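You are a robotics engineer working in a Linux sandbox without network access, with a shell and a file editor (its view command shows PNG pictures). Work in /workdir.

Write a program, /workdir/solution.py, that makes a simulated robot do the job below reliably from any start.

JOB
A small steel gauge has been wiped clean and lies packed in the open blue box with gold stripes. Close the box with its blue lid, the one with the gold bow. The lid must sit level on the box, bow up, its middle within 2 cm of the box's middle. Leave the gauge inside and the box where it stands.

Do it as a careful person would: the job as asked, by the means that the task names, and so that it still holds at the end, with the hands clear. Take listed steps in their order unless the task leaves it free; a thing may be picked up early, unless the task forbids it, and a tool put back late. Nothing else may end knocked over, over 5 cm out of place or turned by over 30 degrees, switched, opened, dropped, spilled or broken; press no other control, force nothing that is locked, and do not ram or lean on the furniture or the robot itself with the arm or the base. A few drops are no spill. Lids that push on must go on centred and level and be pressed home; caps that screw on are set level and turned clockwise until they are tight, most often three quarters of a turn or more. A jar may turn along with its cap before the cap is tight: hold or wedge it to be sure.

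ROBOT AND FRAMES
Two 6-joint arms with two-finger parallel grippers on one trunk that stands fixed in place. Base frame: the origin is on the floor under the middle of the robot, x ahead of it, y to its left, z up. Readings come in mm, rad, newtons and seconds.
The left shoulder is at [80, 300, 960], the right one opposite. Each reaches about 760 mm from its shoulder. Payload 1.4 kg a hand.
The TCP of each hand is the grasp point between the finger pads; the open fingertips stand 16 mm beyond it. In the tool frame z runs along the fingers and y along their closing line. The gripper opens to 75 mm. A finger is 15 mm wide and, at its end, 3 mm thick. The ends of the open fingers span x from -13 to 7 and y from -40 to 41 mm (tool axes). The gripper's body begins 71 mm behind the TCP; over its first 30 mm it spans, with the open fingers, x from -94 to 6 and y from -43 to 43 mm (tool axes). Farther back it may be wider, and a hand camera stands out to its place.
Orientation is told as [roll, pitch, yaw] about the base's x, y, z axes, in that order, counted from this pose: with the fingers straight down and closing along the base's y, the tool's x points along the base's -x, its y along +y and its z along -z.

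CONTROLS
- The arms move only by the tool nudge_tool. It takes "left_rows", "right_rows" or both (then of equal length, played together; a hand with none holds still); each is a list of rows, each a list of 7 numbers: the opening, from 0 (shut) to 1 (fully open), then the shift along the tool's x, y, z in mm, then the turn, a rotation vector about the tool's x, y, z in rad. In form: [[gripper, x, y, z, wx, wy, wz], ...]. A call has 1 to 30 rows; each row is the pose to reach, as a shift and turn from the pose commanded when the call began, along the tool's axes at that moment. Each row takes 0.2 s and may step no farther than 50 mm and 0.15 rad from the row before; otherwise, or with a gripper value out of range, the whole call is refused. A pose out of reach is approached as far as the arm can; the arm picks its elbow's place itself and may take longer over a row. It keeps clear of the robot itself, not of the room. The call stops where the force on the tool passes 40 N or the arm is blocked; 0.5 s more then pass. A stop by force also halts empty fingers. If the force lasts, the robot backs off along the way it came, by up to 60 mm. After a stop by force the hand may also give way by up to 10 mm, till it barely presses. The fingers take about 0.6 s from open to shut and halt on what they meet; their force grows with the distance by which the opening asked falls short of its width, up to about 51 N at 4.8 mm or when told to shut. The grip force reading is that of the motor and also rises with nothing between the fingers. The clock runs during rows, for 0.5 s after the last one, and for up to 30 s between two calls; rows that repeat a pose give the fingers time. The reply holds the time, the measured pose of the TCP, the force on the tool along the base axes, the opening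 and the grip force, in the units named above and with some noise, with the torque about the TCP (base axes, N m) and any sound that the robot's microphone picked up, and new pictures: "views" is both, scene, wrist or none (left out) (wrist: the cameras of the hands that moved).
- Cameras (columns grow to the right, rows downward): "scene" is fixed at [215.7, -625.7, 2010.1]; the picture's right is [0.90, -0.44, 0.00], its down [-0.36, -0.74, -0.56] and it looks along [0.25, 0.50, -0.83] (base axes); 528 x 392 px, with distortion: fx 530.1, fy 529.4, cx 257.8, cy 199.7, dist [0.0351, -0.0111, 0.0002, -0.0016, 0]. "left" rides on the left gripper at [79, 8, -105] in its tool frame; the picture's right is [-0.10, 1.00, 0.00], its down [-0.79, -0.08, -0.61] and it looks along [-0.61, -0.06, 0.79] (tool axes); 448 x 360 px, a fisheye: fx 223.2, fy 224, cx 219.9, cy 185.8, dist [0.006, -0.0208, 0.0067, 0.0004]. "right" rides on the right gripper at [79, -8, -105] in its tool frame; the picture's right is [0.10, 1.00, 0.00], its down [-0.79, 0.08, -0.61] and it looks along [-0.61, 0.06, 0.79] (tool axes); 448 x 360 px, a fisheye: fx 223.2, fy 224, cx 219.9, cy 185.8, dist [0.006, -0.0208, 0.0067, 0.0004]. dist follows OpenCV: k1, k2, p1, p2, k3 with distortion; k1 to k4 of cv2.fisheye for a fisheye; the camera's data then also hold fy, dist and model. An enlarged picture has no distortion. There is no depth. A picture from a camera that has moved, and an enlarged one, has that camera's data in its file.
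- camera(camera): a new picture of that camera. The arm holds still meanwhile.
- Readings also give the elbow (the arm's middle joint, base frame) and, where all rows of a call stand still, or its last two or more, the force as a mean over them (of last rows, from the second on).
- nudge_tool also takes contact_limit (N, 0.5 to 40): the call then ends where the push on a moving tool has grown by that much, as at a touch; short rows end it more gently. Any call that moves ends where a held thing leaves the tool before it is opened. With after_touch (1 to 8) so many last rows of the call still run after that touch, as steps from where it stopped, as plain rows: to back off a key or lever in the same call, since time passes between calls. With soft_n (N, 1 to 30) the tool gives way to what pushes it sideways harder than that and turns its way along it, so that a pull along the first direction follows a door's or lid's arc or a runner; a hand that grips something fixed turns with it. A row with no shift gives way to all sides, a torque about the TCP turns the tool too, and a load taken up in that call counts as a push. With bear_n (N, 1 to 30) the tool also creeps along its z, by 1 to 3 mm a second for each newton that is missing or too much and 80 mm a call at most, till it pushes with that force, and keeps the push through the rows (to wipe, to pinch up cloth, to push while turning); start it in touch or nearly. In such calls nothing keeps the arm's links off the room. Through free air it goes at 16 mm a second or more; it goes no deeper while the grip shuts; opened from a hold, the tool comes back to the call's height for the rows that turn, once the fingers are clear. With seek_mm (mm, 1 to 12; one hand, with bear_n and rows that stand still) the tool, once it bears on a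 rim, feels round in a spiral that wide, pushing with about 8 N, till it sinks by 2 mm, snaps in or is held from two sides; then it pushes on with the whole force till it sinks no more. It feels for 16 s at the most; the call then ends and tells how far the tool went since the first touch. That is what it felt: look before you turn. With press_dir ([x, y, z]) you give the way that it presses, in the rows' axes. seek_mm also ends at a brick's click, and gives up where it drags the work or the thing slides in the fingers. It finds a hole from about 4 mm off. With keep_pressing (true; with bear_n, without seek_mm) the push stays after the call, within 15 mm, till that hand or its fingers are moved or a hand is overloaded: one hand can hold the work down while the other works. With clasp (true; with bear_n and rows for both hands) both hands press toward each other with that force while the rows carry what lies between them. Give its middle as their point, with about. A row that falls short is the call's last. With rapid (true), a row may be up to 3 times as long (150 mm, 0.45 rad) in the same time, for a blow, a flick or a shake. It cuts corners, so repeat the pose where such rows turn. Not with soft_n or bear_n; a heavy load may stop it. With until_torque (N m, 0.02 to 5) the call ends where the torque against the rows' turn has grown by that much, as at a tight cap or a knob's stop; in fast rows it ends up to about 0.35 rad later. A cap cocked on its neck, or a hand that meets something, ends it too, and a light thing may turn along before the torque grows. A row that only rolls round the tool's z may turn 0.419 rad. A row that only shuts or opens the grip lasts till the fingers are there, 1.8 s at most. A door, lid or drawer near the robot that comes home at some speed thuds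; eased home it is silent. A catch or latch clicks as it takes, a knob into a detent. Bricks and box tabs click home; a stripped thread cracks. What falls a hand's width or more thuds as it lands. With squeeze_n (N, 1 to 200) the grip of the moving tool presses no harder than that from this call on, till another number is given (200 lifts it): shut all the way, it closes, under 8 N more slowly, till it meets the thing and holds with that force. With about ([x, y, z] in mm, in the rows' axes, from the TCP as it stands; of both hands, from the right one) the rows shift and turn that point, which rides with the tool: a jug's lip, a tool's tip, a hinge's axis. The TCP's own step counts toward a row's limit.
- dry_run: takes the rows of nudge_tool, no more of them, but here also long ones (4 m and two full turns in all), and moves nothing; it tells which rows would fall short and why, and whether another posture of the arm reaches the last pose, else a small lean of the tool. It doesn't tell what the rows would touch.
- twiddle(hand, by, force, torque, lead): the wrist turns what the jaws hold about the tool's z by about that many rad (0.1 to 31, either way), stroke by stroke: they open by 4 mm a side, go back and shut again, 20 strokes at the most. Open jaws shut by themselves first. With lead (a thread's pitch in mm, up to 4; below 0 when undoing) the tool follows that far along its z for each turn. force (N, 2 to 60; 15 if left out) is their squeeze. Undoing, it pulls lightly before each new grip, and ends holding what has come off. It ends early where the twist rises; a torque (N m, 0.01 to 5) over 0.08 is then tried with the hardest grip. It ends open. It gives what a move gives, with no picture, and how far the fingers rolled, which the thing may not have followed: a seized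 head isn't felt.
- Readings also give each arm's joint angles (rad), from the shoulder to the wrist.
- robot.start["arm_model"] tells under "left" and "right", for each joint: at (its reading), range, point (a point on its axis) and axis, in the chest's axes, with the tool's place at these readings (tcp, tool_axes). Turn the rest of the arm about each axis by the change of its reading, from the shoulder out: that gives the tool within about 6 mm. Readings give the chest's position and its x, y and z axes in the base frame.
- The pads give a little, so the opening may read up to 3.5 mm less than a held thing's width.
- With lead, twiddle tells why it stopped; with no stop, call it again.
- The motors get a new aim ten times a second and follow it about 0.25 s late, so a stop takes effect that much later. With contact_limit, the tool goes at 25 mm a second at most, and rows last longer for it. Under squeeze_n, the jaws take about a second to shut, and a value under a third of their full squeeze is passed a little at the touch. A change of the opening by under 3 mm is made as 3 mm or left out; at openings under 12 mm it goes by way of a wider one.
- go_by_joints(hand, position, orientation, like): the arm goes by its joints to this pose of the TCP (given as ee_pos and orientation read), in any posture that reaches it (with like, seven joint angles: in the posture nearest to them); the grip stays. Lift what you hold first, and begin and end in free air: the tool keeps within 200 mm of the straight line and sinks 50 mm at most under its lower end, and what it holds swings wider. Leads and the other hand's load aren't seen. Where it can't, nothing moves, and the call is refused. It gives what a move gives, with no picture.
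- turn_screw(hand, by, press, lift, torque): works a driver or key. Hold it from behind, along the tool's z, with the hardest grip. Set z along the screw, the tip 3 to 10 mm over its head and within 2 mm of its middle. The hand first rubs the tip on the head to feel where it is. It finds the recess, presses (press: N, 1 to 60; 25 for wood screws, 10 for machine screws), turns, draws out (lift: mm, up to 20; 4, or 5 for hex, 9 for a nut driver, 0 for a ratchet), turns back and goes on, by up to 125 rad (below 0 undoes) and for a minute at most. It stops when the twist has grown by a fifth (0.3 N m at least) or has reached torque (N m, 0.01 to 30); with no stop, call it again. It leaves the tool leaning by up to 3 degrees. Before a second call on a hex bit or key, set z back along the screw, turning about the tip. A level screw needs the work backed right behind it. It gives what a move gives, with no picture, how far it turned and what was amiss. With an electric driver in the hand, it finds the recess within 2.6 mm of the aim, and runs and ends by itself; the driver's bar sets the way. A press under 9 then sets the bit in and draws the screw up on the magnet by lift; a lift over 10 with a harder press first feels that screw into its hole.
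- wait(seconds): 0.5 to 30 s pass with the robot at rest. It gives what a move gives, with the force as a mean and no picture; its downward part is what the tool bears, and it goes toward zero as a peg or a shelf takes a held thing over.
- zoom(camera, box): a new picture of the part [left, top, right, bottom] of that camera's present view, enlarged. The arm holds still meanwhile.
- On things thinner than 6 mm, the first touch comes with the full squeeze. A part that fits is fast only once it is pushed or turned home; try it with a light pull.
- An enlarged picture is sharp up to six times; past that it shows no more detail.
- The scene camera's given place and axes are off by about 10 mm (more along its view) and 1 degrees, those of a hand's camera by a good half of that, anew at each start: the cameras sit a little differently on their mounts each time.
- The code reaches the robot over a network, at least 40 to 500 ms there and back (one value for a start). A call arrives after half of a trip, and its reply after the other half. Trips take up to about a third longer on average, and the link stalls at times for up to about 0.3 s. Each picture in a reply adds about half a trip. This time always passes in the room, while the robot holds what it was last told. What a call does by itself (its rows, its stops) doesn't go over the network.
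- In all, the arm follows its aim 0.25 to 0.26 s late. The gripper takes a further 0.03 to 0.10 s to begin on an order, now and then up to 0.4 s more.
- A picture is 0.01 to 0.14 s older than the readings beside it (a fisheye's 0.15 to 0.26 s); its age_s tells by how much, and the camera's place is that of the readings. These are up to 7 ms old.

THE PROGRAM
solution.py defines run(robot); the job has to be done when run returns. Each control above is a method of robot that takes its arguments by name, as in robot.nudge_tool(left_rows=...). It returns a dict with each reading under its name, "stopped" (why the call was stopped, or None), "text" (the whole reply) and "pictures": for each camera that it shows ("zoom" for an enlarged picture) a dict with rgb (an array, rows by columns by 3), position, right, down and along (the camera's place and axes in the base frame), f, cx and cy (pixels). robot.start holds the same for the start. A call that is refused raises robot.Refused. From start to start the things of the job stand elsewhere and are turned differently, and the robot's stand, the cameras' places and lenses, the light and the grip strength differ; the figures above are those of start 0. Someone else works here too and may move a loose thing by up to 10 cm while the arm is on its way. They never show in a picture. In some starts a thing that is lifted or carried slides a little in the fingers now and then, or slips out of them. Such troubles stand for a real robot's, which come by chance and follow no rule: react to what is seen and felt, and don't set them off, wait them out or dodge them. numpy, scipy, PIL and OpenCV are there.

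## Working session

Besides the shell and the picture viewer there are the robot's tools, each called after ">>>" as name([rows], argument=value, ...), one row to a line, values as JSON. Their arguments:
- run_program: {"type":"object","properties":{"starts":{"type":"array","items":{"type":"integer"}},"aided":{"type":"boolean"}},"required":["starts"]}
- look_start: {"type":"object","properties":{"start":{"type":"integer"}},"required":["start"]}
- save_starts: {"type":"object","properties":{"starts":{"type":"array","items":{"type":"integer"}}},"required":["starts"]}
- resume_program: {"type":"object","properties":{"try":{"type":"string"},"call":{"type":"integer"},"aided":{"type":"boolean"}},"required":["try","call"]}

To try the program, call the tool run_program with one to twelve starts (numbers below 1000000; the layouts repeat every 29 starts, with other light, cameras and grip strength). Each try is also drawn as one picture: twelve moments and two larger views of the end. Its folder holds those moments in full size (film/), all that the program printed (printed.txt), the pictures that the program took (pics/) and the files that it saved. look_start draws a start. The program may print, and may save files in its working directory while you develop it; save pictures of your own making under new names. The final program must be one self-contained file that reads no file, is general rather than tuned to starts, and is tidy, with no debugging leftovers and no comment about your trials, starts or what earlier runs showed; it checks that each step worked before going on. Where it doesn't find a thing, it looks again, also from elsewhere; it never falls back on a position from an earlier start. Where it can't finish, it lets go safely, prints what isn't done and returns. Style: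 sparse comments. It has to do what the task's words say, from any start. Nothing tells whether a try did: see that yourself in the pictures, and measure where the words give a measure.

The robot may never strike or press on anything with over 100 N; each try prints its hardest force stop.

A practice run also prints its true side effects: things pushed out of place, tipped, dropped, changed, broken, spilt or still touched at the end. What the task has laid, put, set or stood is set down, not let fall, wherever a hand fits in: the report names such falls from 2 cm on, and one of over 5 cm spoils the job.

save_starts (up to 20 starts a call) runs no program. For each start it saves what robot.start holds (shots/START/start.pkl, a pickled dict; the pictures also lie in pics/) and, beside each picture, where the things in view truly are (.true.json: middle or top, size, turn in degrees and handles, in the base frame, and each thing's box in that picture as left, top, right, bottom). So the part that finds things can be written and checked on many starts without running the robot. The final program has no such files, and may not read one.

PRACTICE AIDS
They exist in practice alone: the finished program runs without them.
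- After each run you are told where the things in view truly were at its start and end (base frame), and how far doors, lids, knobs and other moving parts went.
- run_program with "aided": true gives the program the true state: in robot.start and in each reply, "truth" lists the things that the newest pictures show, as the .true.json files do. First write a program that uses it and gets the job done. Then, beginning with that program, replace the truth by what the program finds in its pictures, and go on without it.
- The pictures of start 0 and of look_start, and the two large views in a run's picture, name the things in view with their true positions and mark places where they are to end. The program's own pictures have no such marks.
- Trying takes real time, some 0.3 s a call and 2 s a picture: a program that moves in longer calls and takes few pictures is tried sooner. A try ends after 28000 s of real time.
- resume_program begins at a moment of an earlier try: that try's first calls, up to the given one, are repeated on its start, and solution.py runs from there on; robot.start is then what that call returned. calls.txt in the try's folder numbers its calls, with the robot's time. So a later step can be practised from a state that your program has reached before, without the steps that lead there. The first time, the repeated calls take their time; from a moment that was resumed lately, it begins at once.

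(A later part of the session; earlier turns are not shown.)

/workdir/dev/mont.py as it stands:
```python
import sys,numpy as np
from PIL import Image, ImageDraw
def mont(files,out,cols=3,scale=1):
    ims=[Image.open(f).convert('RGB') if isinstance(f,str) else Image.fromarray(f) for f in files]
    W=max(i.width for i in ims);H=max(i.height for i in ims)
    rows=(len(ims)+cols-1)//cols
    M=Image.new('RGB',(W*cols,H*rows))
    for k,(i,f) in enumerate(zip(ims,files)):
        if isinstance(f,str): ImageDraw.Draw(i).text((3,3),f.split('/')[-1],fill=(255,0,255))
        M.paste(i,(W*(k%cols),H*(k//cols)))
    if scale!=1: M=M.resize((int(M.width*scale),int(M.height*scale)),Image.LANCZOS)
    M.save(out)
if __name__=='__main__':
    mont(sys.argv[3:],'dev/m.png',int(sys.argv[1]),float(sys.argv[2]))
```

```bash
cd /workdir; ls; ls src dev runs; wc -l src/*.py; cat src/a_vision.py
```

```text
dbg.txt
dev
pics
runs
shots
solution.py
src
start0
dev:
base.py
dbg.py
fr.py
kin.py
m.png
m0.png
m12.png
m24.png
m36.png
mont.py
p1.py
reach.py
summ.py
t1.py
t2.py
t3.py
t4.py
v1.py
v2.py
v3.py
v4.py
v5.py
v6.py
v7.py
vt.py

runs:
003_start14
003_start3
004_start21
005_start21
006_start21
007_start34
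008_start34
009_start21

src:
a_vision.py
b_arm.py
c_world.py
d_plan.py
  335 src/a_vision.py
  175 src/b_arm.py
   99 src/c_world.py
  162 src/d_plan.py
  771 total
"""Close the gift box: take its lid by the knot of the bow and slide it down over the box's walls.

Lengths are in mm. A pose is a 4 x 4 matrix. The lid's origin is the middle of its lower rim, with x along
the loops of the bow; the box's origin is the middle of its upper rim, with x through the striped walls.
"""
from collections import namedtuple

import cv2
import numpy as np
from scipy.ndimage import gaussian_filter1d, map_coordinates
from scipy.optimize import least_squares
from scipy.spatial.transform import Rotation

rad = np.radians
TABLE = 900.0
UP = np.array([0.0, 0.0, 1.0])


# ---------------------------------------------------------------- geometry

def frame(p=(0, 0, 0), R=np.eye(3)):
    T = np.eye(4)
    T[:3, :3], T[:3, 3] = R, p
    return T


def turn(vector):
    return Rotation.from_rotvec(vector).as_matrix()


def upright(x, y, z, yaw):
    return frame((x, y, z), turn([0, 0, yaw]))


def inv(T):
    return frame(-T[:3, :3].T @ T[:3, 3], T[:3, :3].T)


def apply(T, points):
    return np.asarray(points) @ T[:3, :3].T + T[:3, 3]


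def moved(T, step):
    """T shifted by step[:3] and turned about its own origin by step[3:]."""
    return frame(T[:3, 3] + step[:3], turn(step[3:]) @ T[:3, :3])


def between(A, B):
    """The step that moves A onto B; both may be stacks of poses."""
    spin = Rotation.from_matrix(B[..., :3, :3] @ np.swapaxes(A[..., :3, :3], -1, -2)).as_rotvec()
    return np.concatenate([B[..., :3, 3] - A[..., :3, 3], spin], -1)


def line(A, B, pace=25.0):
    """Poses on the straight way from A to B, at most pace mm and 0.1 rad apart."""
    step = between(A, B)
    n = int(np.ceil(max(np.linalg.norm(step[:3]) / pace, np.linalg.norm(step[3:]) / 0.1, 1)))
    return [moved(A, step * k / n) for k in range(1, n + 1)]


def raised(T, height):
    return frame((0, 0, height)) @ T


def yaw_of(T):
    return np.arctan2(T[1, 0] - T[0, 1], T[0, 0] + T[1, 1])


def lean_of(T):
    return np.arccos(np.clip(T[2, 2], -1, 1))


def wrap(angle, period=2 * np.pi):
    return (angle + period / 2) % period - period / 2


def unit(v):
    return v / (np.linalg.norm(v, axis=-1, keepdims=True) + 1e-12)


def grid(*axes):
    return np.stack(np.meshgrid(*axes, indexing="ij"), -1).reshape(-1, len(axes)).astype(float)


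# ---------------------------------------------------------------- the two shapes

class Shape:
    """A blue square prism with a gold band; radii are those of its lower, upright and upper edges."""

    def __init__(self, half, low, high, radii, band, is_box):
        self.half, self.low, self.high, self.radii, self.band, self.is_box = half, low, high, radii, band, is_box
        self.lo, self.hi = np.array([-half, -half, low]), np.array([half, half, high])
        self.middle, self.rest = (self.lo + self.hi) / 2, TABLE - low

    def cast(self, eye, rays, grow=0.0):
        """For rays in the shape's frame: which hit it, after how many ray lengths, and which come in by the top."""
        rays = np.where(np.abs(rays) < 1e-9, 1e-9, rays)
        a, b = (self.lo - grow - eye) / rays, (self.hi + grow - eye) / rays
        first, last = np.minimum(a, b), np.maximum(a, b)
        near = np.maximum(np.maximum(first[..., 0], first[..., 1]), first[..., 2])
        far = np.minimum(np.minimum(last[..., 0], last[..., 1]), last[..., 2])
        return (near < far) & (far > 0), near, near == b[..., 2]

    def distance(self, T, points):
        local = apply(inv(T), points)
        return np.linalg.norm(local - np.clip(local, self.lo, self.hi), axis=-1)

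    def stripes(self):
        """Middle lines of the gold band as (start, end, face normal, direction across the band)."""
        h, X, Y = self.half + 0.4, np.array([1.0, 0, 0]), np.array([0, 1.0, 0])
        for s in (1, -1):
            if self.is_box:
                yield s * h * X + (self.low + 12) * UP, s * h * X + (self.high - 5) * UP, s * X, Y
            else:
                yield s * h * Y + (self.low + 4) * UP, s * h * Y + (self.high - 5) * UP, s * Y, X
                yield s * 30 * Y + (self.high + 0.4) * UP, s * (h - 6) * Y + (self.high + 0.4) * UP, UP, X

    def outline(self, eye, spacing):
        """Points on the visible borders of the blue, this angle apart, with the border's direction and outer side."""
        rows = [np.zeros((0, 9))]

        def add(start, end, outward):
            sights = unit(np.linspace(start, end, 20) - eye)
            arc = np.r_[0, np.linalg.norm(np.diff(sights, axis=0), axis=1).cumsum()]
            at = np.interp(np.linspace(0, arc[-1], int(arc[-1] / spacing) + 2), arc, np.linspace(0, 1, 20))
            rows.append(np.c_[start + at[:, None] * (end - start), np.tile(np.r_[unit(end - start), outward], (len(at), 1))])

        E, size = np.eye(3), (self.hi - self.lo) / 2
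        for k, i, j in ((0, 1, 2), (1, 0, 2), (2, 0, 1)):
            for si, sj in ((1, 1), (1, -1), (-1, 1), (-1, -1)):
                r = self.radii[1 + sj if j == 2 else 1]
                centre = self.middle + si * (size[i] - r) * E[i] + sj * (size[j] - r) * E[j]
                sight = np.array([si * (eye - centre)[i], sj * (eye - centre)[j]])
                swing = np.arccos(min(1, r / np.linalg.norm(sight)))
                bearing, reach = np.arctan2(sight[1], sight[0]), (size[k] - max(self.radii) - 1) * E[k]
                rim = self.is_box and j == 2 and sj == 1
                if rim and sight.min() > r:
                    add(centre - reach + r * UP, centre + reach + r * UP, -si * E[i])
                for angle in wrap(np.array([bearing + swing, bearing - swing])):
                    if 0 <= angle <= np.pi / 2 and not (rim and sight[0] < 0):
                        outward = si * np.cos(angle) * E[i] + sj * np.sin(angle) * E[j]
                        add(centre + r * outward - reach, centre + r * outward + reach, outward)
        for start, end, normal, across in self.stripes():
            if unit(eye - end) @ normal > (0.06 if normal[2] else 0.3):
                for s in (1, -1):
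                    add(start + s * self.band * across, end + s * self.band * across, -s * across)
        rows = np.vstack(rows)
        return rows[:, :3], rows[:, 3:6], rows[:, 6:]


LID = Shape(69.5, 0.0, 30.2, (0.3, 5.2, 3.1), 9.2, False)
BOX = Shape(65.5, -97.0, 0.0, (1.2, 1.8, 1.4), 9.15, True)
Fit = namedtuple("Fit", "pose cov support")


# ---------------------------------------------------------------- pictures

def blueness(rgb):
    """About 0.6 on the blue card, 0 on grey, purple and teal, below 0 on wood and gold."""
    r, g, b = rgb[..., 0], rgb[..., 1], rgb[..., 2]
    off_hue = 2 * (np.maximum(r - g, 0) + np.maximum(g - 0.8 * b, 0))
    return (b - r - np.clip(off_hue, 0, np.maximum(b - r, 0))) / (b + r + 25)


class View:
    """A picture with its camera. "others" are (shape, pose) pairs that may hide the shape that is looked for."""

    def __init__(self, picture, pose=None):
        self.rgb = picture["rgb"].astype(np.float32)
        self.size = np.array(self.rgb.shape[1::-1])
        axes = Rotation.from_matrix(np.c_[picture["right"], picture["down"], picture["along"]]).as_matrix()
        self.pose = frame(picture["position"], axes) if pose is None else pose
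        self.focal = np.array([picture["f"], picture.get("fy", picture["f"])])
        self.centre = np.array([picture["cx"], picture["cy"]])
        self.fisheye = picture.get("model") == "fisheye"
        self.dist = picture.get("dist", np.zeros(5))
        tint = blueness(cv2.GaussianBlur(self.rgb, (0, 0), 0.8))
        self.blue, self.warm = np.clip((tint - 0.1) / 0.15, 0, 1), np.clip((-tint - 0.08) / 0.08, 0, 1)

    @property
    def eye(self):
        return self.pose[:3, 3]

    def project(self, points):
        """Pixels of base-frame points, and whether they lie in the picture."""
        x, y, z = np.moveaxis((points - self.eye) @ self.pose[:3, :3], -1, 0)
        k = self.dist
        if self.fisheye:
            r = np.hypot(x, y) + 1e-9
            angle = np.arctan2(r, z)
            s = np.minimum(angle, 1.3) ** 2
            gain = angle * (1 + s * (k[0] + s * (k[1] + s * (k[2] + s * k[3])))) / r
            u, v, ahead = x * gain, y * gain, angle < 1.03
        else:
            ahead = z > 0.5 * np.hypot(x, y)
            x, y = x / np.where(ahead, z, 1e6), y / np.where(ahead, z, 1e6)
            s = x * x + y * y
            gain = 1 + s * (k[0] + s * (k[1] + s * k[4]))
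            u = x * gain + 2 * k[2] * x * y + k[3] * (s + 2 * x * x)
            v = y * gain + 2 * k[3] * x * y + k[2] * (s + 2 * y * y)
        pixels = np.stack([u, v], -1) * self.focal + self.centre
        return pixels, ahead & (pixels > 2).all(-1) & (pixels < self.size - 3).all(-1)

    def pick(self, image, points):
        pixels, inside = self.project(points)
        col, row = np.moveaxis(np.clip(np.rint(pixels), 0, self.size - 1).astype(int), -1, 0)
        return image[row, col] * inside

    def hidden(self, points, others, depth=1.0):
        out = np.zeros(len(points), bool)
        for shape, T in others:
            hit, near, _ = shape.cast(apply(inv(T), self.eye), (points - self.eye) @ T[:3, :3], 1.0)
            out |= hit & (near < depth)
        return out

    def scorer(self, shape, centre, radius, others):
        """A function that tells, for poses within this sphere, how much of the picture the shape explains and covers."""
        distance = np.linalg.norm(centre - self.eye)
        ahead = unit(centre - self.eye)
        side = unit(np.cross(ahead, self.pose[:3, 1]))
        fan = grid(*[np.linspace(-1, 1, 52)] * 2)
        fan = fan[np.linalg.norm(fan, axis=1) < 1] * np.arcsin(min(radius / distance, 0.92))
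        rays = turn(fan @ [side, np.cross(ahead, side)]) @ ahead
        ends = self.eye + distance * rays
        keep = self.project(ends)[1] & ~self.hidden(ends, others)
        behind = self.hidden(ends[keep], others, 9.0)
        blue, warm = self.pick(self.blue, ends[keep]), self.pick(self.warm, ends[keep])
        grey, rays = 1 - blue - warm, rays[keep].astype(np.float32)
        wall = blue * ~behind - 0.8 * warm - 0.4 * grey
        top = 0.6 * grey - warm - blue if shape.is_box else wall

        def score(R, t):
            hit, _, by_top = shape.cast(np.einsum("nji,nj->ni", R, self.eye - t)[:, None], rays @ R)
            return (hit * np.where(by_top, top, wall)).sum(1), (hit & ~behind).sum(1)
        return score

    def borders(self, pixels, normals, span):
        """Along each normal, the offset to the nearest clear step out of the blue, and whether there is one."""
        s = np.arange(-span - 3, span + 3.01, 0.5)
        side = normals[:, ::-1] * [1, -1]
        at = (pixels[:, None, None] + s[:, None, None] * normals[:, None, None]
              + np.array([-1.0, 0, 1])[:, None] * side[:, None, None])
        colours = np.stack([map_coordinates(self.rgb[..., c], [at[..., 1], at[..., 0]], order=1, mode="nearest")
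                            for c in range(3)], -1).mean(2)
        slope = 2 * np.linalg.norm(gaussian_filter1d(colours, 1.4, axis=1, order=1), axis=-1)
        blue = blueness(gaussian_filter1d(colours, 1.0, axis=1))
        inner, outer = np.maximum(blue[:, :-12], blue[:, 2:-10]), np.minimum(blue[:, 12:], blue[:, 10:-2])
        here = slope[:, 6:-6]
        peak = (here >= slope[:, 5:-7]) & (here > slope[:, 7:-5]) & (here > 5) & (inner > 0.05)
        merit = peak * np.sqrt(here) * np.clip(inner - outer + 0.1, 0.05, 0.6) * np.exp(-(s[6:-6] / span) ** 2)
        n, best = np.arange(len(pixels)), merit.argmax(1) + 6
        a, b, c = slope[n, best - 1], slope[n, best], slope[n, best + 1]
        return s[best] + 0.25 * np.clip((a - c) / np.minimum(a - 2 * b + c, -1e-6), -1, 1), merit.max(1) > 0

    def fit(self, shape, guess, doubt, others=(), slack=8.0):
        """Fits the outline from a guess that is off by up to the slack (mm), held near it by the doubt (mm, rad)."""
        T, prior = guess, np.diag(1 / np.square(doubt))
        scale = self.focal[0] / np.linalg.norm(T[:3, 3] - self.eye)
        spans = np.maximum(np.clip(slack * scale, 3, 30) * np.array([1, .8, .6, .4, .25, .15, 0, 0]), 2).round()
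        for span in spans:
            points, along, outward = shape.outline(apply(inv(T), self.eye), np.clip(3 * scale, 2, 5) / self.focal[0])
            X = apply(T, points)
            pixels, inside = self.project(X)
            keep = inside & ~self.hidden(X, others)
            if keep.sum() < 20:
                return Fit(guess, np.diag(np.square(doubt)), 0.0)
            points, X, pixels = points[keep], X[keep], pixels[keep]
            tangent, away = (self.project(X + 0.1 * d[keep] @ T[:3, :3].T)[0] - pixels for d in (along, outward))
            normals = unit(tangent)[:, ::-1] * [1, -1]
            normals *= np.sign((normals * away).sum(1))[:, None]
            offset, found = self.borders(pixels, normals, span)
            goal = pixels + offset[:, None] * normals
            for _ in range(3):
                X = apply(T, points)
                now = self.project(X)[0]
                slide = np.stack([((self.project(X + 0.1 * e)[0] - now) * normals).sum(1) / 0.1 for e in np.eye(3)], 1)
                J, miss = np.c_[slide, np.cross(X - T[:3, 3], slide)], ((goal - now) * normals).sum(1)
                weight = found / (1 + (miss / (0.5 * span)) ** 2) ** 2 / (0.6 * span) ** 2
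                information = J.T @ (J * weight[:, None]) + prior
                T = moved(T, np.linalg.solve(information, J.T @ (weight * miss) + prior @ between(T, guess)))
        good = found & (np.abs(miss) < 1.2)
        self.dbg = (now, goal, good, found, miss, points)
        explained, covered = self.scorer(shape, apply(T, shape.middle), 110, others)(T[None, :3, :3], T[None, :3, 3])
        return Fit(T, np.linalg.inv(information), min(good.sum() / (len(good) + 5), 0.35 + explained[0] / (covered[0] + 5)))

    def settle(self, shape, T, doubt, others=()):
        """Moves the pose until the shape covers the blue area near it."""
        random, score = np.random.default_rng(0), self.scorer(shape, apply(T, shape.middle), 140, others)
        mean, cov = np.zeros(6), np.diag(np.minimum(doubt, [12, 12, 12, .06, .06, .2]) ** 2)
        for _ in range(8):
            steps = random.multivariate_normal(mean, cov, 120)
            explained = score(turn(steps[:, 3:]) @ T[:3, :3], T[:3, 3] + steps[:, :3])[0]
            best = steps[np.argsort(-explained + 2 * np.square(steps / doubt).sum(1))[:16]]
            mean, cov = best.mean(0), 0.3 * cov + 0.7 * (best - mean).T @ (best - mean) / len(best)
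        return moved(T, mean)

    def track(self, shape, guess, doubt, others=()):
        """The best fit near the guess."""
        fits = [self.fit(shape, guess, doubt, others, 4.0)]
        if fits[0].support < 0.8:
            fits.append(self.fit(shape, guess, doubt, others, 12.0))
        if fits[-1].support < 0.7:
            fits.append(self.fit(shape, self.settle(shape, guess, doubt, others), doubt, others))
        return max(fits, key=lambda fit: fit.support)

    def gold_share(self, shape, T):
        """How much of the band's visible middle line is gold."""
        eye = apply(inv(T), self.eye)
        lines = [np.linspace(a, b, 8) for a, b, normal, _ in shape.stripes() if unit(eye - b) @ normal > 0.1]
        return self.pick(self.warm, apply(T, np.vstack(lines))).mean() if lines else 0.3

    def find(self, shape, centre, reach, doubt, others=()):
        """The best fit of the shape standing within the reach (x, y) of the centre, at any turn."""
        spots = grid(*(c + np.arange(-r, r + 1, 16) for c, r in zip(centre[:2], reach)), centre[2:3])
        blue = self.pick(self.blue, spots[:, None] + grid([-50, 0, 50], [-50, 0, 50], shape.middle[2:])).sum(1)
        for other, T in others:
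            blue *= other.distance(T, spots + shape.middle) > 45
        spots, starts = spots[blue >= 1], []
        yaws = turn(np.arange(5)[:, None] * np.pi / 10 * UP)
        tiles = np.floor(spots[:, :2] / 80)
        for tile in np.unique(tiles, axis=0):
            t = np.repeat(spots[(tiles == tile).all(1)], len(yaws), 0)
            R, middle = np.tile(yaws, (len(t) // len(yaws), 1, 1)), t.mean(0) + shape.middle
            explained = self.scorer(shape, middle, 150, others)(R, t)[0]
            starts.append((explained.max(), frame(t[explained.argmax()], R[explained.argmax()])))
        best, tried = Fit(frame(centre), np.eye(6), 0.0), []
        for explained, T in sorted(starts, key=lambda start: -start[0]):
            if explained < 10 or len(tried) == 4 or best.support > 0.75:
                break
            if all(np.linalg.norm(T[:3, 3] - p) > 40 for p in tried):
                tried.append(T[:3, 3])
                T = self.fit(shape, self.settle(shape, T, doubt, others), doubt, others).pose
                T = max((T, T @ upright(0, 0, 0, np.pi / 2)), key=lambda P: self.gold_share(shape, P))
                best = max(best, self.fit(shape, T, doubt, others, 5.0), key=lambda fit: fit.support)
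        return best
```

```bash
cd /workdir; cat src/b_arm.py src/c_world.py
```

```text
# ---------------------------------------------------------------- arms

FINGERS_DOWN = np.diag([-1.0, 1.0, -1.0])
FINGERTIPS = np.array([[3.8, -40.1, 16.0], [3.8, 40.1, 16.0]])
JOINTS = [0, 1, 3, 4, 5, 6]
ELBOW_MAX = 2.7
# Balls (x, y, z, radius in the tool frame) that cover the open fingers, the gripper's body, the wrist and the camera.
HAND = np.r_[grid([0], [-38, 38], [8], [9]), grid([-30, -8], [-42, 42], [-28], [14]),
             grid([-80, -45, -12], [-45, 0, 45], [-80], [22]), grid([-45], [0], [-130, -180], [45]),
             grid([40], [0], [-110], [12]), grid([79], [0], [-105], [21])]


class Trouble(Exception):
    """A step did not work; the job goes on from a fresh look."""


def hand_pose(p, heading, lean):
    """Fingers leaning out from straight down toward the heading, closing level."""
    return frame(p, turn([0, 0, heading]) @ turn([0, -lean, 0]) @ FINGERS_DOWN)


def tip_near(view, pixel):
    """The end of the dark finger that lies near this pixel."""
    left, top = np.rint(pixel).astype(int) - 34
    patch = cv2.resize(view.rgb[top:top + 80, left:left + 68].mean(2), None, fx=4, fy=4, interpolation=cv2.INTER_CUBIC)
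    dark = (patch < (np.percentile(patch, 3) + np.percentile(patch, 65)) / 2).astype(np.uint8)
    dark = cv2.morphologyEx(dark, cv2.MORPH_OPEN, cv2.getStructuringElement(cv2.MORPH_ELLIPSE, (13, 13)))
    count, labels, stats, _ = cv2.connectedComponentsWithStats(dark)
    if count < 2:
        return np.array([left, top], float)
    rows, cols = np.nonzero(labels == 1 + stats[1:, cv2.CC_STAT_AREA].argmax())
    end = rows < rows.min() + 12
    return (np.array([cols[end].mean(), rows[end].mean()]) + 0.5) / 4 - 0.5 + [left, top]


class Arm:
    """One arm. Its true joint angles are the read ones plus an offset that the sightings reveal."""

    def __init__(self, robot, name, readings):
        self.robot, self.name, self.readings = robot, name, readings
        model, chest = robot.start["arm_model"][name], np.array(robot.start["chest position"])
        self.zero, self.limits, points, axes = (np.array(model[k])[JOINTS] for k in ("at", "range", "point", "axis"))
        self.points, self.axes, self.base = points + chest, unit(axes), points[0] + chest
        self.tool = frame(model["tcp"] + chest, Rotation.from_matrix(np.array(model["tool_axes"]).T).as_matrix())
        self.offset, self.aim, self.opening = np.zeros(6), self.read_pose, 1.0
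        self.picture = robot.start["pictures"][name]
        self.mount = inv(self.read_pose) @ View(self.picture).pose

    @property
    def read_pose(self):
        R = Rotation.from_euler("xyz", self.readings[self.name + "_orientation"]).as_matrix()
        return frame(self.readings[self.name + "_ee_pos"], R @ FINGERS_DOWN)

    @property
    def joints(self):
        return np.array(self.readings[self.name + "_joint angles"])[JOINTS]

    @property
    def width(self):
        return self.readings[self.name + "_grip_width"]

    @property
    def pose(self):
        true, read = self.forward([self.joints + self.offset, self.joints])[0]
        return true @ inv(read) @ self.read_pose

    @property
    def camera_pose(self):
        return self.pose @ self.mount

    def error_map(self):
        """A point, and how the camera shifts and turns about it with each unknown."""
        T, J = self.forward([self.joints + self.offset])
        return T[0, :3, 3], J[0]

    def correct(self, step):
        self.offset = self.offset + step

    def calibrate(self, picture):
        """Corrects the camera's place on the hand by where it shows the open fingertips."""
        view = View(picture, self.mount)
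        seen = np.array([tip_near(view, pixel) for pixel in view.project(FINGERTIPS)[0]])
        fit = least_squares(lambda shift: (view.project(FINGERTIPS - shift)[0] - seen).ravel(), np.zeros(3))
        if np.abs(fit.fun).max() > 2.5 or np.linalg.norm(fit.x) > 28:
            return False
        self.mount = frame(fit.x) @ self.mount
        return True

    def forward(self, q):
        """Tool poses and Jacobians for rows of joint angles."""
        T, points, axes = np.tile(np.eye(4), (len(q), 1, 1)), [], []
        for point, axis, angles in zip(self.points, self.axes, (q - self.zero).T):
            points.append(T[:, :3, :3] @ point + T[:, :3, 3])
            axes.append(T[:, :3, :3] @ axis)
            link = np.tile(np.eye(4), (len(q), 1, 1))
            link[:, :3, :3] = turn(angles[:, None] * axis)
            link[:, :3, 3] = point - link[:, :3, :3] @ point
            T = T @ link
        T = T @ self.tool
        return T, np.concatenate([np.cross(axes, T[:, :3, 3] - points), axes], -1).transpose(1, 2, 0)

    def solve(self, goals):
        """True joint angles for a stack of tool poses, and which poses they reach."""
        goals, scale = np.asarray(goals), np.array([1, 1, 1, 200, 200, 200.0])
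        q, todo = np.tile(self.zero, (len(goals), 1)), np.arange(len(goals))
        for _ in range(25):
            T, J = self.forward(q[todo])
            error, J = between(T, goals[todo]) * scale, J * scale[:, None]
            normal = np.swapaxes(J, 1, 2) @ J + 20 * np.eye(6)
            step = np.linalg.solve(normal, np.swapaxes(J, 1, 2) @ error[..., None])[..., 0]
            step /= np.maximum(1, np.abs(step).max(1, keepdims=True) / 0.5)
            q[todo] = np.clip(q[todo] + step, *self.limits.T)
            todo = todo[np.linalg.norm(error, axis=1) > 0.1]
            if not len(todo):
                break
        return q, ~np.isin(np.arange(len(goals)), todo)

    def strain(self, goals):
        """How near each pose brings the arm to its limits: 0 is at ease, 1 about the limit, inf out of reach."""
        q, reached = self.solve(goals)
        q = q - self.offset
        room = np.minimum(q - self.limits[:, 0], self.limits[:, 1] - q).min(1)
        strain = np.maximum((q[:, 2] - 2.1) / (ELBOW_MAX - 2.1), (0.35 - room) / 0.3).clip(0)
        return np.where(reached & (strain <= 1), strain ** 2, np.inf)

    def reading_at(self, goal):
        """What the tool's pose will read when it truly is at the goal."""
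        q, reached = self.solve([goal])
        if not reached[0]:
            raise Trouble(f"a pose is out of the {self.name} arm's reach")
        return self.forward(q - self.offset)[0][0]

    def send(self, aims, **options):
        """Plays the commanded poses; tells whether they all ran."""
        for start in range(0, len(aims), 30):
            part = aims[start:start + 30]
            rows = [[self.opening, *map(float, between(np.eye(4), inv(self.aim) @ aim))] for aim in part]
            reply = self.robot.nudge_tool(**{self.name + "_rows": rows}, **options)
            self.readings.update(reply)
            if reply["stopped"]:
                self.aim = self.read_pose
                return False
            self.aim = part[-1]
        return True

    def go(self, *goals, pace=25.0, **options):
        aims = [self.aim]
        for goal in goals:
            aims += line(aims[-1], self.reading_at(goal), pace)
        return self.send(aims[1:], **options)

    def nudge(self, goal, gain=1.0, pace=8.0, **options):
        """Moves the command by what the tool still lacks of the goal, so the joints' lag is kept."""
        step = between(self.reading_at(self.pose), self.reading_at(goal))
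        return self.send(line(self.aim, moved(self.aim, gain * step), pace), **options)

    def grip(self, opening, **options):
        self.opening = opening
        self.send([self.aim] * 2, **options)


class SceneCamera:
    name = "scene"

    def __init__(self, robot):
        self.picture = robot.start["pictures"][self.name]
        self.camera_pose = View(self.picture).pose

    def error_map(self):
        return self.camera_pose[:3, 3], np.eye(6)

    def correct(self, step):
        self.camera_pose = moved(self.camera_pose, step)


# ---------------------------------------------------------------- where things are

STANDING = np.array([150, 150, 1.5, .002, .002, 1.0])
ANYHOW = np.array([150, 150, 60, .5, .5, 1.0])
SURE = 0.6


class World:
    """A Kalman filter over the poses of box and lid and over the errors of the three cameras."""

    def __init__(self, robot, cameras):
        self.robot, self.cameras, self.pose, self.joints = robot, cameras, {}, {}
        self.slot = {key: slice(6 * i, 6 * i + 6) for i, key in enumerate([*cameras, BOX, LID])}
        self.cov = np.zeros((6 * len(self.slot),) * 2)
        for camera in cameras:
            is_arm = isinstance(camera, Arm)
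            self.loosen(camera, [.015, .02, .02, .06, .06, .06] if is_arm else [12, 12, 12, .015, .015, .015])

    def loosen(self, key, doubt):
        self.cov[self.slot[key], self.slot[key]] += np.diag(np.square(doubt))

    def put(self, shape, pose, doubt):
        self.pose[shape] = pose
        self.cov[self.slot[shape], :] = self.cov[:, self.slot[shape]] = 0
        self.loosen(shape, doubt)

    def others(self, shape):
        return [item for item in self.pose.items() if item[0] is not shape]

    def shoot(self, camera, around=None, radius=115.0):
        """A new picture; enlarged around the point if that gains detail."""
        if isinstance(camera, Arm):
            travel = np.abs(camera.joints - self.joints.get(camera, camera.joints))
            self.loosen(camera, np.minimum(travel, 0.003) + 0.01 * travel + 0.0005)
            self.joints[camera] = camera.joints
        if around is not None:
            view = View(camera.picture, camera.camera_pose)
            pixel, inside = view.project(around)
            half = np.array([1.25, 1]) * radius * view.focal[0] / np.linalg.norm(around - view.eye)
            if inside and half[1] < 0.35 * view.size[1]:
                box = np.r_[np.maximum(pixel - half, 0), np.minimum(pixel + half, view.size)]
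                reply = self.robot.zoom(camera=camera.name, box=[int(round(x)) for x in box])
                return View(reply["pictures"]["zoom"], camera.camera_pose)
        return View(self.robot.camera(camera=camera.name)["pictures"][camera.name], camera.camera_pose)

    def sighting_map(self, camera, shape):
        """How each unknown shifts and turns the shape in this camera's picture."""
        pivot, J = camera.error_map()
        H = np.zeros((6, len(self.cov)))
        H[:, self.slot[shape]] = np.eye(6)
        H[:, self.slot[camera]] = -np.r_[J[:3] + np.cross(J[3:].T, self.pose[shape][:3, 3] - pivot).T, J[3:]]
        return H

    def doubt(self, camera, shape):
        H = self.sighting_map(camera, shape)
        return np.sqrt(np.diag(H @ self.cov @ H.T))

    def absorb(self, camera, shape, fit):
        """Takes in a sighting, unless it is too far from what is expected."""
        H, miss = self.sighting_map(camera, shape), between(self.pose[shape], fit.pose)
        depth = np.r_[0.006 * (fit.pose[:3, 3] - camera.camera_pose[:3, 3]), 0, 0, 0]
        spread = H @ self.cov @ H.T + fit.cov + np.outer(depth, depth) + np.diag(np.square([.2, .2, .2, .002, .002, .002]))
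        chi = miss @ np.linalg.solve(spread, miss)
        DBG('    see', camera.name, 'box' if shape.is_box else 'lid', f'{fit.support:.2f} chi {chi:.0f}', miss * DEG, np.sqrt(np.diag(fit.cov)) * DEG)
        if chi > 45:
            return False
        gain = self.cov @ H.T @ np.linalg.inv(spread)
        self.cov = self.cov - gain @ spread @ gain.T
        step = gain @ miss
        for each in self.cameras:
            each.correct(step[self.slot[each]])
        for each in self.pose:
            self.pose[each] = moved(self.pose[each], step[self.slot[each]])
        return True

    def follow(self, camera, view, shape):
        """Looks for the shape where it should be."""
        view.pose = camera.camera_pose
        doubt = 2 * self.doubt(camera, shape) + [5, 5, 5, .03, .03, .05]
        fit = view.track(shape, self.pose[shape], doubt, self.others(shape))
        if fit.support <= SURE:
            DBG('    miss', camera.name, 'box' if shape.is_box else 'lid', f'{fit.support:.2f}')
        return fit.support > SURE and self.absorb(camera, shape, fit)

    def search(self, camera, view, shape, centre, reach):
        """Looks for the shape standing anywhere within the reach (x, y) of the centre."""
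        view.pose, before = camera.camera_pose, (dict(self.pose), self.cov.copy())
        self.put(shape, frame(centre), STANDING)
        doubt = np.minimum(1.5 * self.doubt(camera, shape) + [0, 0, 5, .01, .01, 0], [40, 40, 50, .12, .12, .3])
        fit = view.find(shape, np.asarray(centre, float), reach, doubt, self.others(shape))
        DBG('    search', camera.name, 'box' if shape.is_box else 'lid', f'{fit.support:.2f}', desc(fit.pose))
        if fit.support > SURE:
            self.pose[shape] = upright(*fit.pose[:2, 3], centre[2], yaw_of(fit.pose))
            if self.absorb(camera, shape, fit):
                return True
        self.pose, self.cov = before
        return False
```

```bash
cd /workdir; cat src/d_plan.py dev/dbg.py dev/vt.py dev/p1.py
```

```text
# ---------------------------------------------------------------- plans

TWIST = rad(6)       # the fingers hold the bow turned by this much
SEATED = -28.0       # height of the lid's rim over the box's when it is home
CROSSING = 18.0      # and while it is carried over the box
LIFT = 22.0
LID_RIM = np.vstack([grid([LID.half], np.linspace(-65, 65, 11), [0]) @ turn(k * np.pi / 2 * UP) for k in range(4)])
Pick = namedtuple("Pick", "cost arm lid grasp skew")


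def grasp_of(lean):
    """The tool's pose in the lid's frame with the fingertips on the sides of the knot."""
    return upright(0, 0, 0, TWIST) @ hand_pose((5, 0, 37), 0, lean) @ frame((0, 0, -16))


def backed(hand, back, up):
    """The hand drawn back from where it leans, and raised."""
    return frame(back * np.cross(hand[:3, 1], UP) * -1 + up * UP) @ hand


def approach(pick, lid):
    """Poses to look from, to come down from, and to shut the fingers at."""
    hand = lid @ upright(0, 0, 0, pick.skew) @ pick.grasp
    return backed(hand, 70, 65), backed(hand, 18, 28), hand


class Planner:
    def __init__(self, world, arms):
        self.world, self.arms = world, arms
        # The table's front edge is no farther out than the nearest corner of what stands on it.
        corners = [apply(T, grid([-s.half, s.half], [-s.half, s.half], [0])) for s, T in world.pose.items()]
        self.nearest_x = np.min(corners, axis=(0, 1))[0] + 50

    @property
    def box(self):
        return self.world.pose[BOX]

    @property
    def closer(self):
        return min(self.arms, key=lambda arm: np.linalg.norm(arm.base - self.box[:3, 3]))

    @property
    def helper(self):
        return next(arm for arm in self.arms if arm is not self.closer)

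    def lid_gap(self, lids):
        rims = np.einsum("nij,mj->nmi", np.asarray(lids)[:, :3], np.c_[LID_RIM, np.ones(len(LID_RIM))])
        return BOX.distance(self.box, rims).min(1)

    def cost(self, arm, hands, lid=None, margin=8.0):
        """The strain at each tool pose; inf where the hand comes too near the table, the box or this lid."""
        balls = np.einsum("nij,mj->nmi", np.asarray(hands)[:, :3], np.c_[HAND[:, :3], np.ones(len(HAND))])
        gap = np.minimum(balls[..., 2] - TABLE + margin - 4, BOX.distance(self.box, balls))
        if lid is not None:
            gap = np.minimum(gap, LID.distance(raised(lid, 22), balls))
        return np.where((gap - HAND[:, 3]).min(1) > margin, arm.strain(hands), np.inf)

    def picks(self, arm, lid, leans, skews):
        """The ways for the arm to take the lid. Shutting at a skew to the bow swings the lid into line."""
        picks = [Pick(abs(skew / 25) ** 2, arm, lid @ upright(0, 0, 0, side), grasp_of(rad(lean)), rad(skew))
                 for side in (0, np.pi) for lean in leans for skew in skews]
        hands, free = [], []
        for pick in picks:
            poses = approach(pick, pick.lid)
            hands += [*poses, raised(poses[-1], LIFT)]
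            swing = [pick.lid @ upright(0, 0, 0, share * pick.skew) for share in (0.3, 0.6, 1)]
            free.append(not pick.skew or self.lid_gap(swing).min() > 3)
        costs = self.cost(arm, hands).reshape(len(picks), -1).max(1)
        return [pick._replace(cost=pick.cost + cost) for pick, cost, ok in zip(picks, costs, free) if ok and cost < np.inf]

    def seat(self, grasp):
        """The cost and the pose of the lid on the box's rim, in the quarter turn that suits the arm best."""
        seats = [self.box @ upright(0, 0, 0, k * np.pi / 2) for k in range(4)]
        costs = self.closer.strain([raised(seat, CROSSING) @ grasp for seat in seats])
        return costs.min(), seats[costs.argmin()]

    def carry(self, lid, grasp):
        """The cost of bringing the lifted lid over the box, and the lid's poses on that way."""
        cost, seat = self.seat(grasp)
        over = raised(seat, CROSSING)
        if cost == np.inf or lid[2, 3] > over[2, 3] - 5:
            return cost, [over]
        (x, y), turned = lid[:2, 3], wrap(yaw_of(seat) - yaw_of(lid))
        vias = [upright(max(x - back, min(x, self.nearest_x)), y + share * (over[1, 3] - y), over[2, 3], yaw_of(lid) + part * turned)
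                for back in (0, 25, 50, 80, 120) for share in (0, 0.1, 0.2, 0.3, 0.4, 0.5) for part in (0, 0.5, 1)]
        costs = self.closer.strain([via @ grasp for via in vias]) + [0.002 * (x - via[0, 3]) for via in vias]
        least_gap = min(15, self.lid_gap([lid])[0] - 2)
        for i in np.argsort(costs)[:np.isfinite(costs).sum()]:
            if self.lid_gap(line(lid, vias[i], 8) + [raised(vias[i], -CROSSING)]).min() > least_gap:
                return max(cost, costs[i]), [vias[i], over]
        return np.inf, []

    def closing(self, lid, skews=(0, 15, -15, 30, -30)):
        """The best way to take the lid straight to the box, or None."""
        best = None
        for pick in sorted(self.picks(self.closer, lid, (50, 54, 57, 59, 61), skews), key=lambda pick: pick.cost)[:6]:
            held = raised(pick.lid @ upright(0, 0, 0, pick.skew), LIFT)
            cost = pick.cost + self.carry(held, pick.grasp)[0]
            if cost < (best.cost if best else np.inf):
                best = pick._replace(cost=cost)
        return best

    def stops(self):
        """Places beside the box from which the lid is easy to put on, with their costs."""
        arm, (x, y) = self.closer, self.box[:2, 3]
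        toward = np.sign(self.helper.base[1] - arm.base[1])
        leans = [lean for lean in (52, 56, 60) if self.seat(grasp_of(rad(lean)))[0] < 0.6] or [61]
        stops = [upright(self.nearest_x + out, y + toward * aside, TABLE, toward * rad(yaw))
                 for out in (0, 25) for aside in (170, 185, 205) for yaw in range(-15, 50, 10)]
        costs = np.min([self.cost(arm, [raised(stop, 60) @ grasp_of(rad(lean)) for stop in stops]) for lean in leans], 0)
        return [(cost, stop) for cost, stop, gap in zip(costs, stops, self.lid_gap(stops)) if cost < np.inf and gap > 22]

    def staging(self, lid):
        """The best way to take the lid and set it down at a better place, and that place; or None."""
        stops, options = self.stops(), []
        for arm in self.arms if stops else ():
            picks = self.picks(arm, lid, (35, 42, 48, 54, 58, 61), (0, 15, -15, 25, -25, 35, -35, 45, -45))
            for pick in sorted(picks, key=lambda pick: pick.cost)[:12]:
                costs = self.cost(arm, [raised(stop, up) @ pick.grasp for _, stop in stops for up in (0, LIFT)])
                options += [(pick.cost + cost + later, pick, stop) for cost, (later, stop) in zip(costs.reshape(-1, 2).max(1), stops)]
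        for cost, pick, stop in sorted(options, key=lambda option: option[0]):
            if cost < np.inf and self.shift(raised(pick.lid @ upright(0, 0, 0, pick.skew), LIFT), stop, pick.arm, pick.grasp):
                return pick._replace(cost=cost), stop
        return None

    def shift(self, lid, stop, arm, grasp):
        """The lifted lid's poses on a way past the box to above the stop; empty if there is none."""
        end = raised(stop, LIFT)
        least_gap = min(12, self.lid_gap([lid])[0] - 2)
        for via in (None, frame(end[:3, 3], lid[:3, :3]), frame(np.r_[end[:2, 3], lid[2, 3]], lid[:3, :3])):
            way = [end] if via is None else [via, end]
            lids = [T for A, B in zip([lid] + way, way) for T in line(A, B, 10)]
            if self.lid_gap(lids).min() > least_gap and np.isfinite(self.cost(arm, [T @ grasp for T in lids])).all():
                return way
        return []

    def route(self, arm, goal, lid):
        """Tool poses on a free way to the goal for an empty hand."""
        start, rest = arm.pose, self.rest(arm)
        for margin in (20, 8, 0):
            for way in ([], [backed(goal, 30, 50)], [backed(start, 30, 50), backed(goal, 30, 50)], [rest],
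                        [backed(start, 30, 50), rest], [backed(start, 30, 50), rest, backed(goal, 30, 50)]):
                hands = [T for A, B in zip([start] + way, way + [goal]) for T in line(A, B, 15)]
                if np.isfinite(self.cost(arm, hands, lid, margin)).all():
                    return way + [goal]
        raise Trouble(f"no free way for the {arm.name} hand")

    @staticmethod
    def rest(arm):
        """A pose clear of the table from which the hand's camera overlooks it."""
        side = np.sign(arm.base[1])
        return hand_pose((370, side * 260, 1120), -side * rad(20), rad(38))

    def watch(self):
        """A pose from which the helper's camera sees box and lid from the side."""
        arm, middle = self.helper, self.box[:3, 3]
        toward = np.sign(middle[1] - arm.base[1])
        poses = [hand_pose(middle + [-back, -toward * aside, 65], toward * rad(heading), rad(60))
                 for back, aside, heading in ((60, 280, 60), (90, 290, 55), (120, 300, 50), (160, 330, 45), (200, 380, 40))]
        return next((T for T, cost in zip(poses, self.cost(arm, poses)) if cost < 0.7), self.rest(arm))


import pickle as _pk, os as _os
np.set_printoptions(precision=1,suppress=True,linewidth=200)
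DEG=np.array([1,1,1,57.3,57.3,57.3])
def desc(T): return f"{T[:3,3]} yaw {np.degrees(yaw_of(T)):.1f} up {np.degrees(T[:2,2])}"
_log=open('dbg.txt','w')
def DBG(*a): print(*a,file=_log,flush=True)
import sys,pickle,json,time
exec(open('/workdir/src/a_vision.py').read())
sys.path.insert(0,'/workdir/dev')
from mont import mont
np.set_printoptions(precision=2,suppress=True,linewidth=170)
def desc(T): return f"{T[:3,3]} yaw {np.degrees(yaw_of(T)):.2f} up {np.degrees(T[:2,2])}"
def draw(v,items,sc=2):
    im=cv2.resize(v.rgb.astype(np.uint8),None,fx=sc,fy=sc,interpolation=cv2.INTER_CUBIC)
    for sh,T in items:
        P=sh.outline(apply(inv(T),v.eye),4/v.focal[0])[0]
        px,ins=v.project(apply(T,P))
        for p in px[ins]: cv2.circle(im,tuple(np.rint((p+.5)*sc-.5).astype(int)),1,(255,0,0) if sh is LID else (0,255,0),-1)
    return im
def loadpic(f):
    from PIL import Image
    p=json.load(open(f[:-4]+'.json')); p['rgb']=np.array(Image.open(f).convert('RGB')); return p
def drawdbg(v,sc=2,im=None):
    if im is None: im=cv2.resize(v.rgb.astype(np.uint8),None,fx=sc,fy=sc,interpolation=cv2.INTER_CUBIC)
    now,goal,good,found,miss,P=v.dbg
    for p,g,ok,f in zip(now,goal,good,found):
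        q=lambda p:tuple(np.rint((p+.5)*sc-.5).astype(int))
        cv2.circle(im,q(p),1,(0,255,0) if ok else (255,255,0) if f else (255,0,0),-1)
    return im
import pickle,json,time,types
for f in ('src/a_vision','src/b_arm','src/c_world','src/d_plan','dev/dbg'): exec(open(f'/workdir/{f}.py').read())
def pd(p): 
    if p is None: return None
    return f"{p.arm.name[0]} c={p.cost:.2f} lean={np.degrees(np.arccos(-p.grasp[2,2])):.0f} skew={np.degrees(p.skew):.0f}"
for i in range(29):
    s=pickle.load(open(f'shots/{i}/start.pkl','rb')); r=types.SimpleNamespace(start=s)
    d={x['name']:x for x in json.load(open(f'shots/{i}/pics/000_scene.true.json'))['things']}
    arms=[Arm(r,n,dict(s)) for n in ('left','right')]; w=World(r,arms)
    w.pose[BOX]=upright(*d['gift box']['centre'][:2],997,0); w.pose[LID]=lid=upright(*d['box lid']['centre'][:2],900,rad(d['box lid']['yaw']))
    P=Planner(w,arms); t0=time.time()
    c=P.closing(lid); st=P.staging(lid)
    print(i,'direct',pd(c),'| stage',(pd(st[0]),st[1][:2,3],round(np.degrees(yaw_of(st[1]))),pd(P.closing(st[1]))) if st else None,'watch',P.watch()[:2,3]-w.pose[BOX][:2,3],f'{time.time()-t0:.1f}s')
print(P.cost(arms[0],[P.rest(arms[0])]))
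```

```bash
cd /workdir; cat dev/t3.py; echo ------; cat dev/t4.py; ls runs/005_start21 runs/009_start21 runs/009_start21/pics | head -80; cat runs/009_start21/calls.txt | head -30
```

```text
import pickle
np.set_printoptions(precision=2,suppress=True,linewidth=170)
def run(robot):
    rd=dict(robot.start); a=Arm(robot,'left',rd); log=[]
    def go(T,**k):
        a.go(T,**k); log.append((a.aim,a.pose,a.solve(a.aim,a.joints),a.solve(a.pose,a.joints),a.joints,rd['clock'],rd['left_force']))
    go(frame([0,0,110])@a.aim)
    go(hand_pose([420,200,1090],0,rad(55)))
    P=hand_pose([600,150,1080],0,rad(55)); go(P)
    for i in range(2): go(P)
    for ax in (2,0,1):
        for d in [-2]*6+[2]*6:
            P=frame(d*np.eye(3)[ax])@P; go(P)
    for rep in range(3):
        q0=a.solve(P,a.joints)
        a.send([a.forward(q0+s*np.array([.012,.012,.012,.02,.02,.02]))[0] for s in (1,-.8,.6,-.45,.3,-.2,.1,0)]); go(P)
        P=frame([1,1,-1])@P; go(P)
    pickle.dump(log,open('log.pkl','wb'))
------
import pickle
np.set_printoptions(precision=1,suppress=True,linewidth=170)
def desc(T): return f"{T[:3,3]} yaw {np.degrees(yaw_of(T)):.1f} up {np.degrees(T[:2,2])}"
D=np.array([30,30,30,.1,.1,.3])
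def zoom(robot,X,w):
    v=View(robot.start['pictures']['scene']); u=v.project(np.array(X))[0]; h=w*v.focal[0]/np.linalg.norm(X-v.eye)
    return robot.zoom(camera='scene',box=[max(0,int(u[0]-h*4/3)),max(0,int(u[1]-h)),min(528,int(u[0]+h*4/3)),min(392,int(u[1]+h))])
def reach(a,T,n=2,**k):
    a.go(T,**k)
    for i in range(n):
        e=between(a.pose,T)
        if np.linalg.norm(e[:3])<1.5: break
        a.go(moved(a.aim,e*.8))
def run(robot):
    rd=dict(robot.start); a=Arm(robot,'right',rd); print(a.calibrate(robot.start['pictures']['right']),a.mount[:3,3])
    L=[t for t in rd['truth'] if t['name']=='box lid'][0]
    lid=upright(*L['centre'][:2],900,rad(L['yaw']))
    a.go(frame([0,0,110])@a.aim)
    def H(off,mis,back,up,lean=52): return lid@upright(0,0,0,rad(mis))@hand_pose([off-back,0,47+up],0,rad(lean))
    def see(tag):
        nonlocal lid
        f=a.look().track(LID,lid,D); lid=f.pose
        G=inv(lid)@a.pose
        print(tag,desc(lid),f'{f.support:.2f}','tcp in lid',G[:3,3],'ypr',Rotation.from_matrix(G[:3,:3]@FINGERS_DOWN).as_euler('ZYX',degrees=True),'w',a.width)
    reach(a,H(0,0,70,70),0); see('hover')
    for off,mis in ((-8,0),(0,0),(-28,0),(-6,30),(-6,45)):
        print('==',off,mis)
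        reach(a,H(off,mis,20,30),1); see('near')
        reach(a,H(off,mis,0,0),2,pace=10); see('at')
        a.opening=0; a.go(a.aim,rest=2,squeeze_n=25); see('shut')
        zoom(robot,lid[:3,3]+[0,0,45],50)
        base=a.aim
        if a.width>5:
            a.go(frame([0,0,25])@base,pace=10); see('lift')
            a.go(base,pace=10)
        a.opening=1; a.go(a.aim,rest=2); see('open')
        a.go(frame([0,0,35])@base,pace=10)
runs/005_start21:
calls.txt
film
film.png
pics
printed.txt
solution.py

runs/009_start21:
calls.txt
film
film.png
pics
printed.txt
solution.py

runs/009_start21/pics:
000_left.json
000_left.png
000_right.json
000_right.png
000_scene.json
000_scene.png
003_right.json
003_right.png
006_right.json
006_right.png
009_right.json
009_right.png
012_right.json
012_right.png
013_zoom.json
013_zoom.png
015_right.json
015_right.png
018_right.json
018_right.png
023_right.json
023_right.png
028_right.json
028_right.png
030_right.json
030_right.png
031_zoom.json
031_zoom.png
034_right.json
034_right.png
037_right.json
037_right.png
042_right.json
042_right.png
047_right.json
047_right.png
049_right.json
049_right.png
050_zoom.json
050_zoom.png
053_right.json
053_right.png
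056_right.json
056_right.png
061_right.json
061_right.png
065_right.json
065_right.png
067_right.json
067_right.png
068_zoom.json
068_zoom.png
071_right.json
071_right.png
074_right.json
074_right.png
079_right.json
079_right.png
082_right.json
082_right.png
085_right.json
085_right.png
086_zoom.json
1 1.4 s nudge_tool
2 4.0 s nudge_tool
3 4.0 s camera
4 5.1 s nudge_tool
5 5.2 s camera
6 6.8 s nudge_tool
7 7.5 s nudge_tool
8 7.6 s camera
9 11.4 s nudge_tool
10 11.6 s camera
11 11.8 s zoom
12 13.0 s nudge_tool
13 13.1 s camera
14 14.5 s nudge_tool
15 16.1 s nudge_tool
16 16.1 s camera
17 17.7 s nudge_tool
18 19.1 s nudge_tool
19 19.8 s nudge_tool
20 19.9 s camera
21 21.7 s nudge_tool
22 22.5 s nudge_tool
23 23.3 s nudge_tool
24 23.4 s camera
25 27.4 s nudge_tool
26 27.5 s camera
27 27.8 s zoom
28 29.0 s nudge_tool
29 29.1 s camera
30 30.4 s nudge_tool
```

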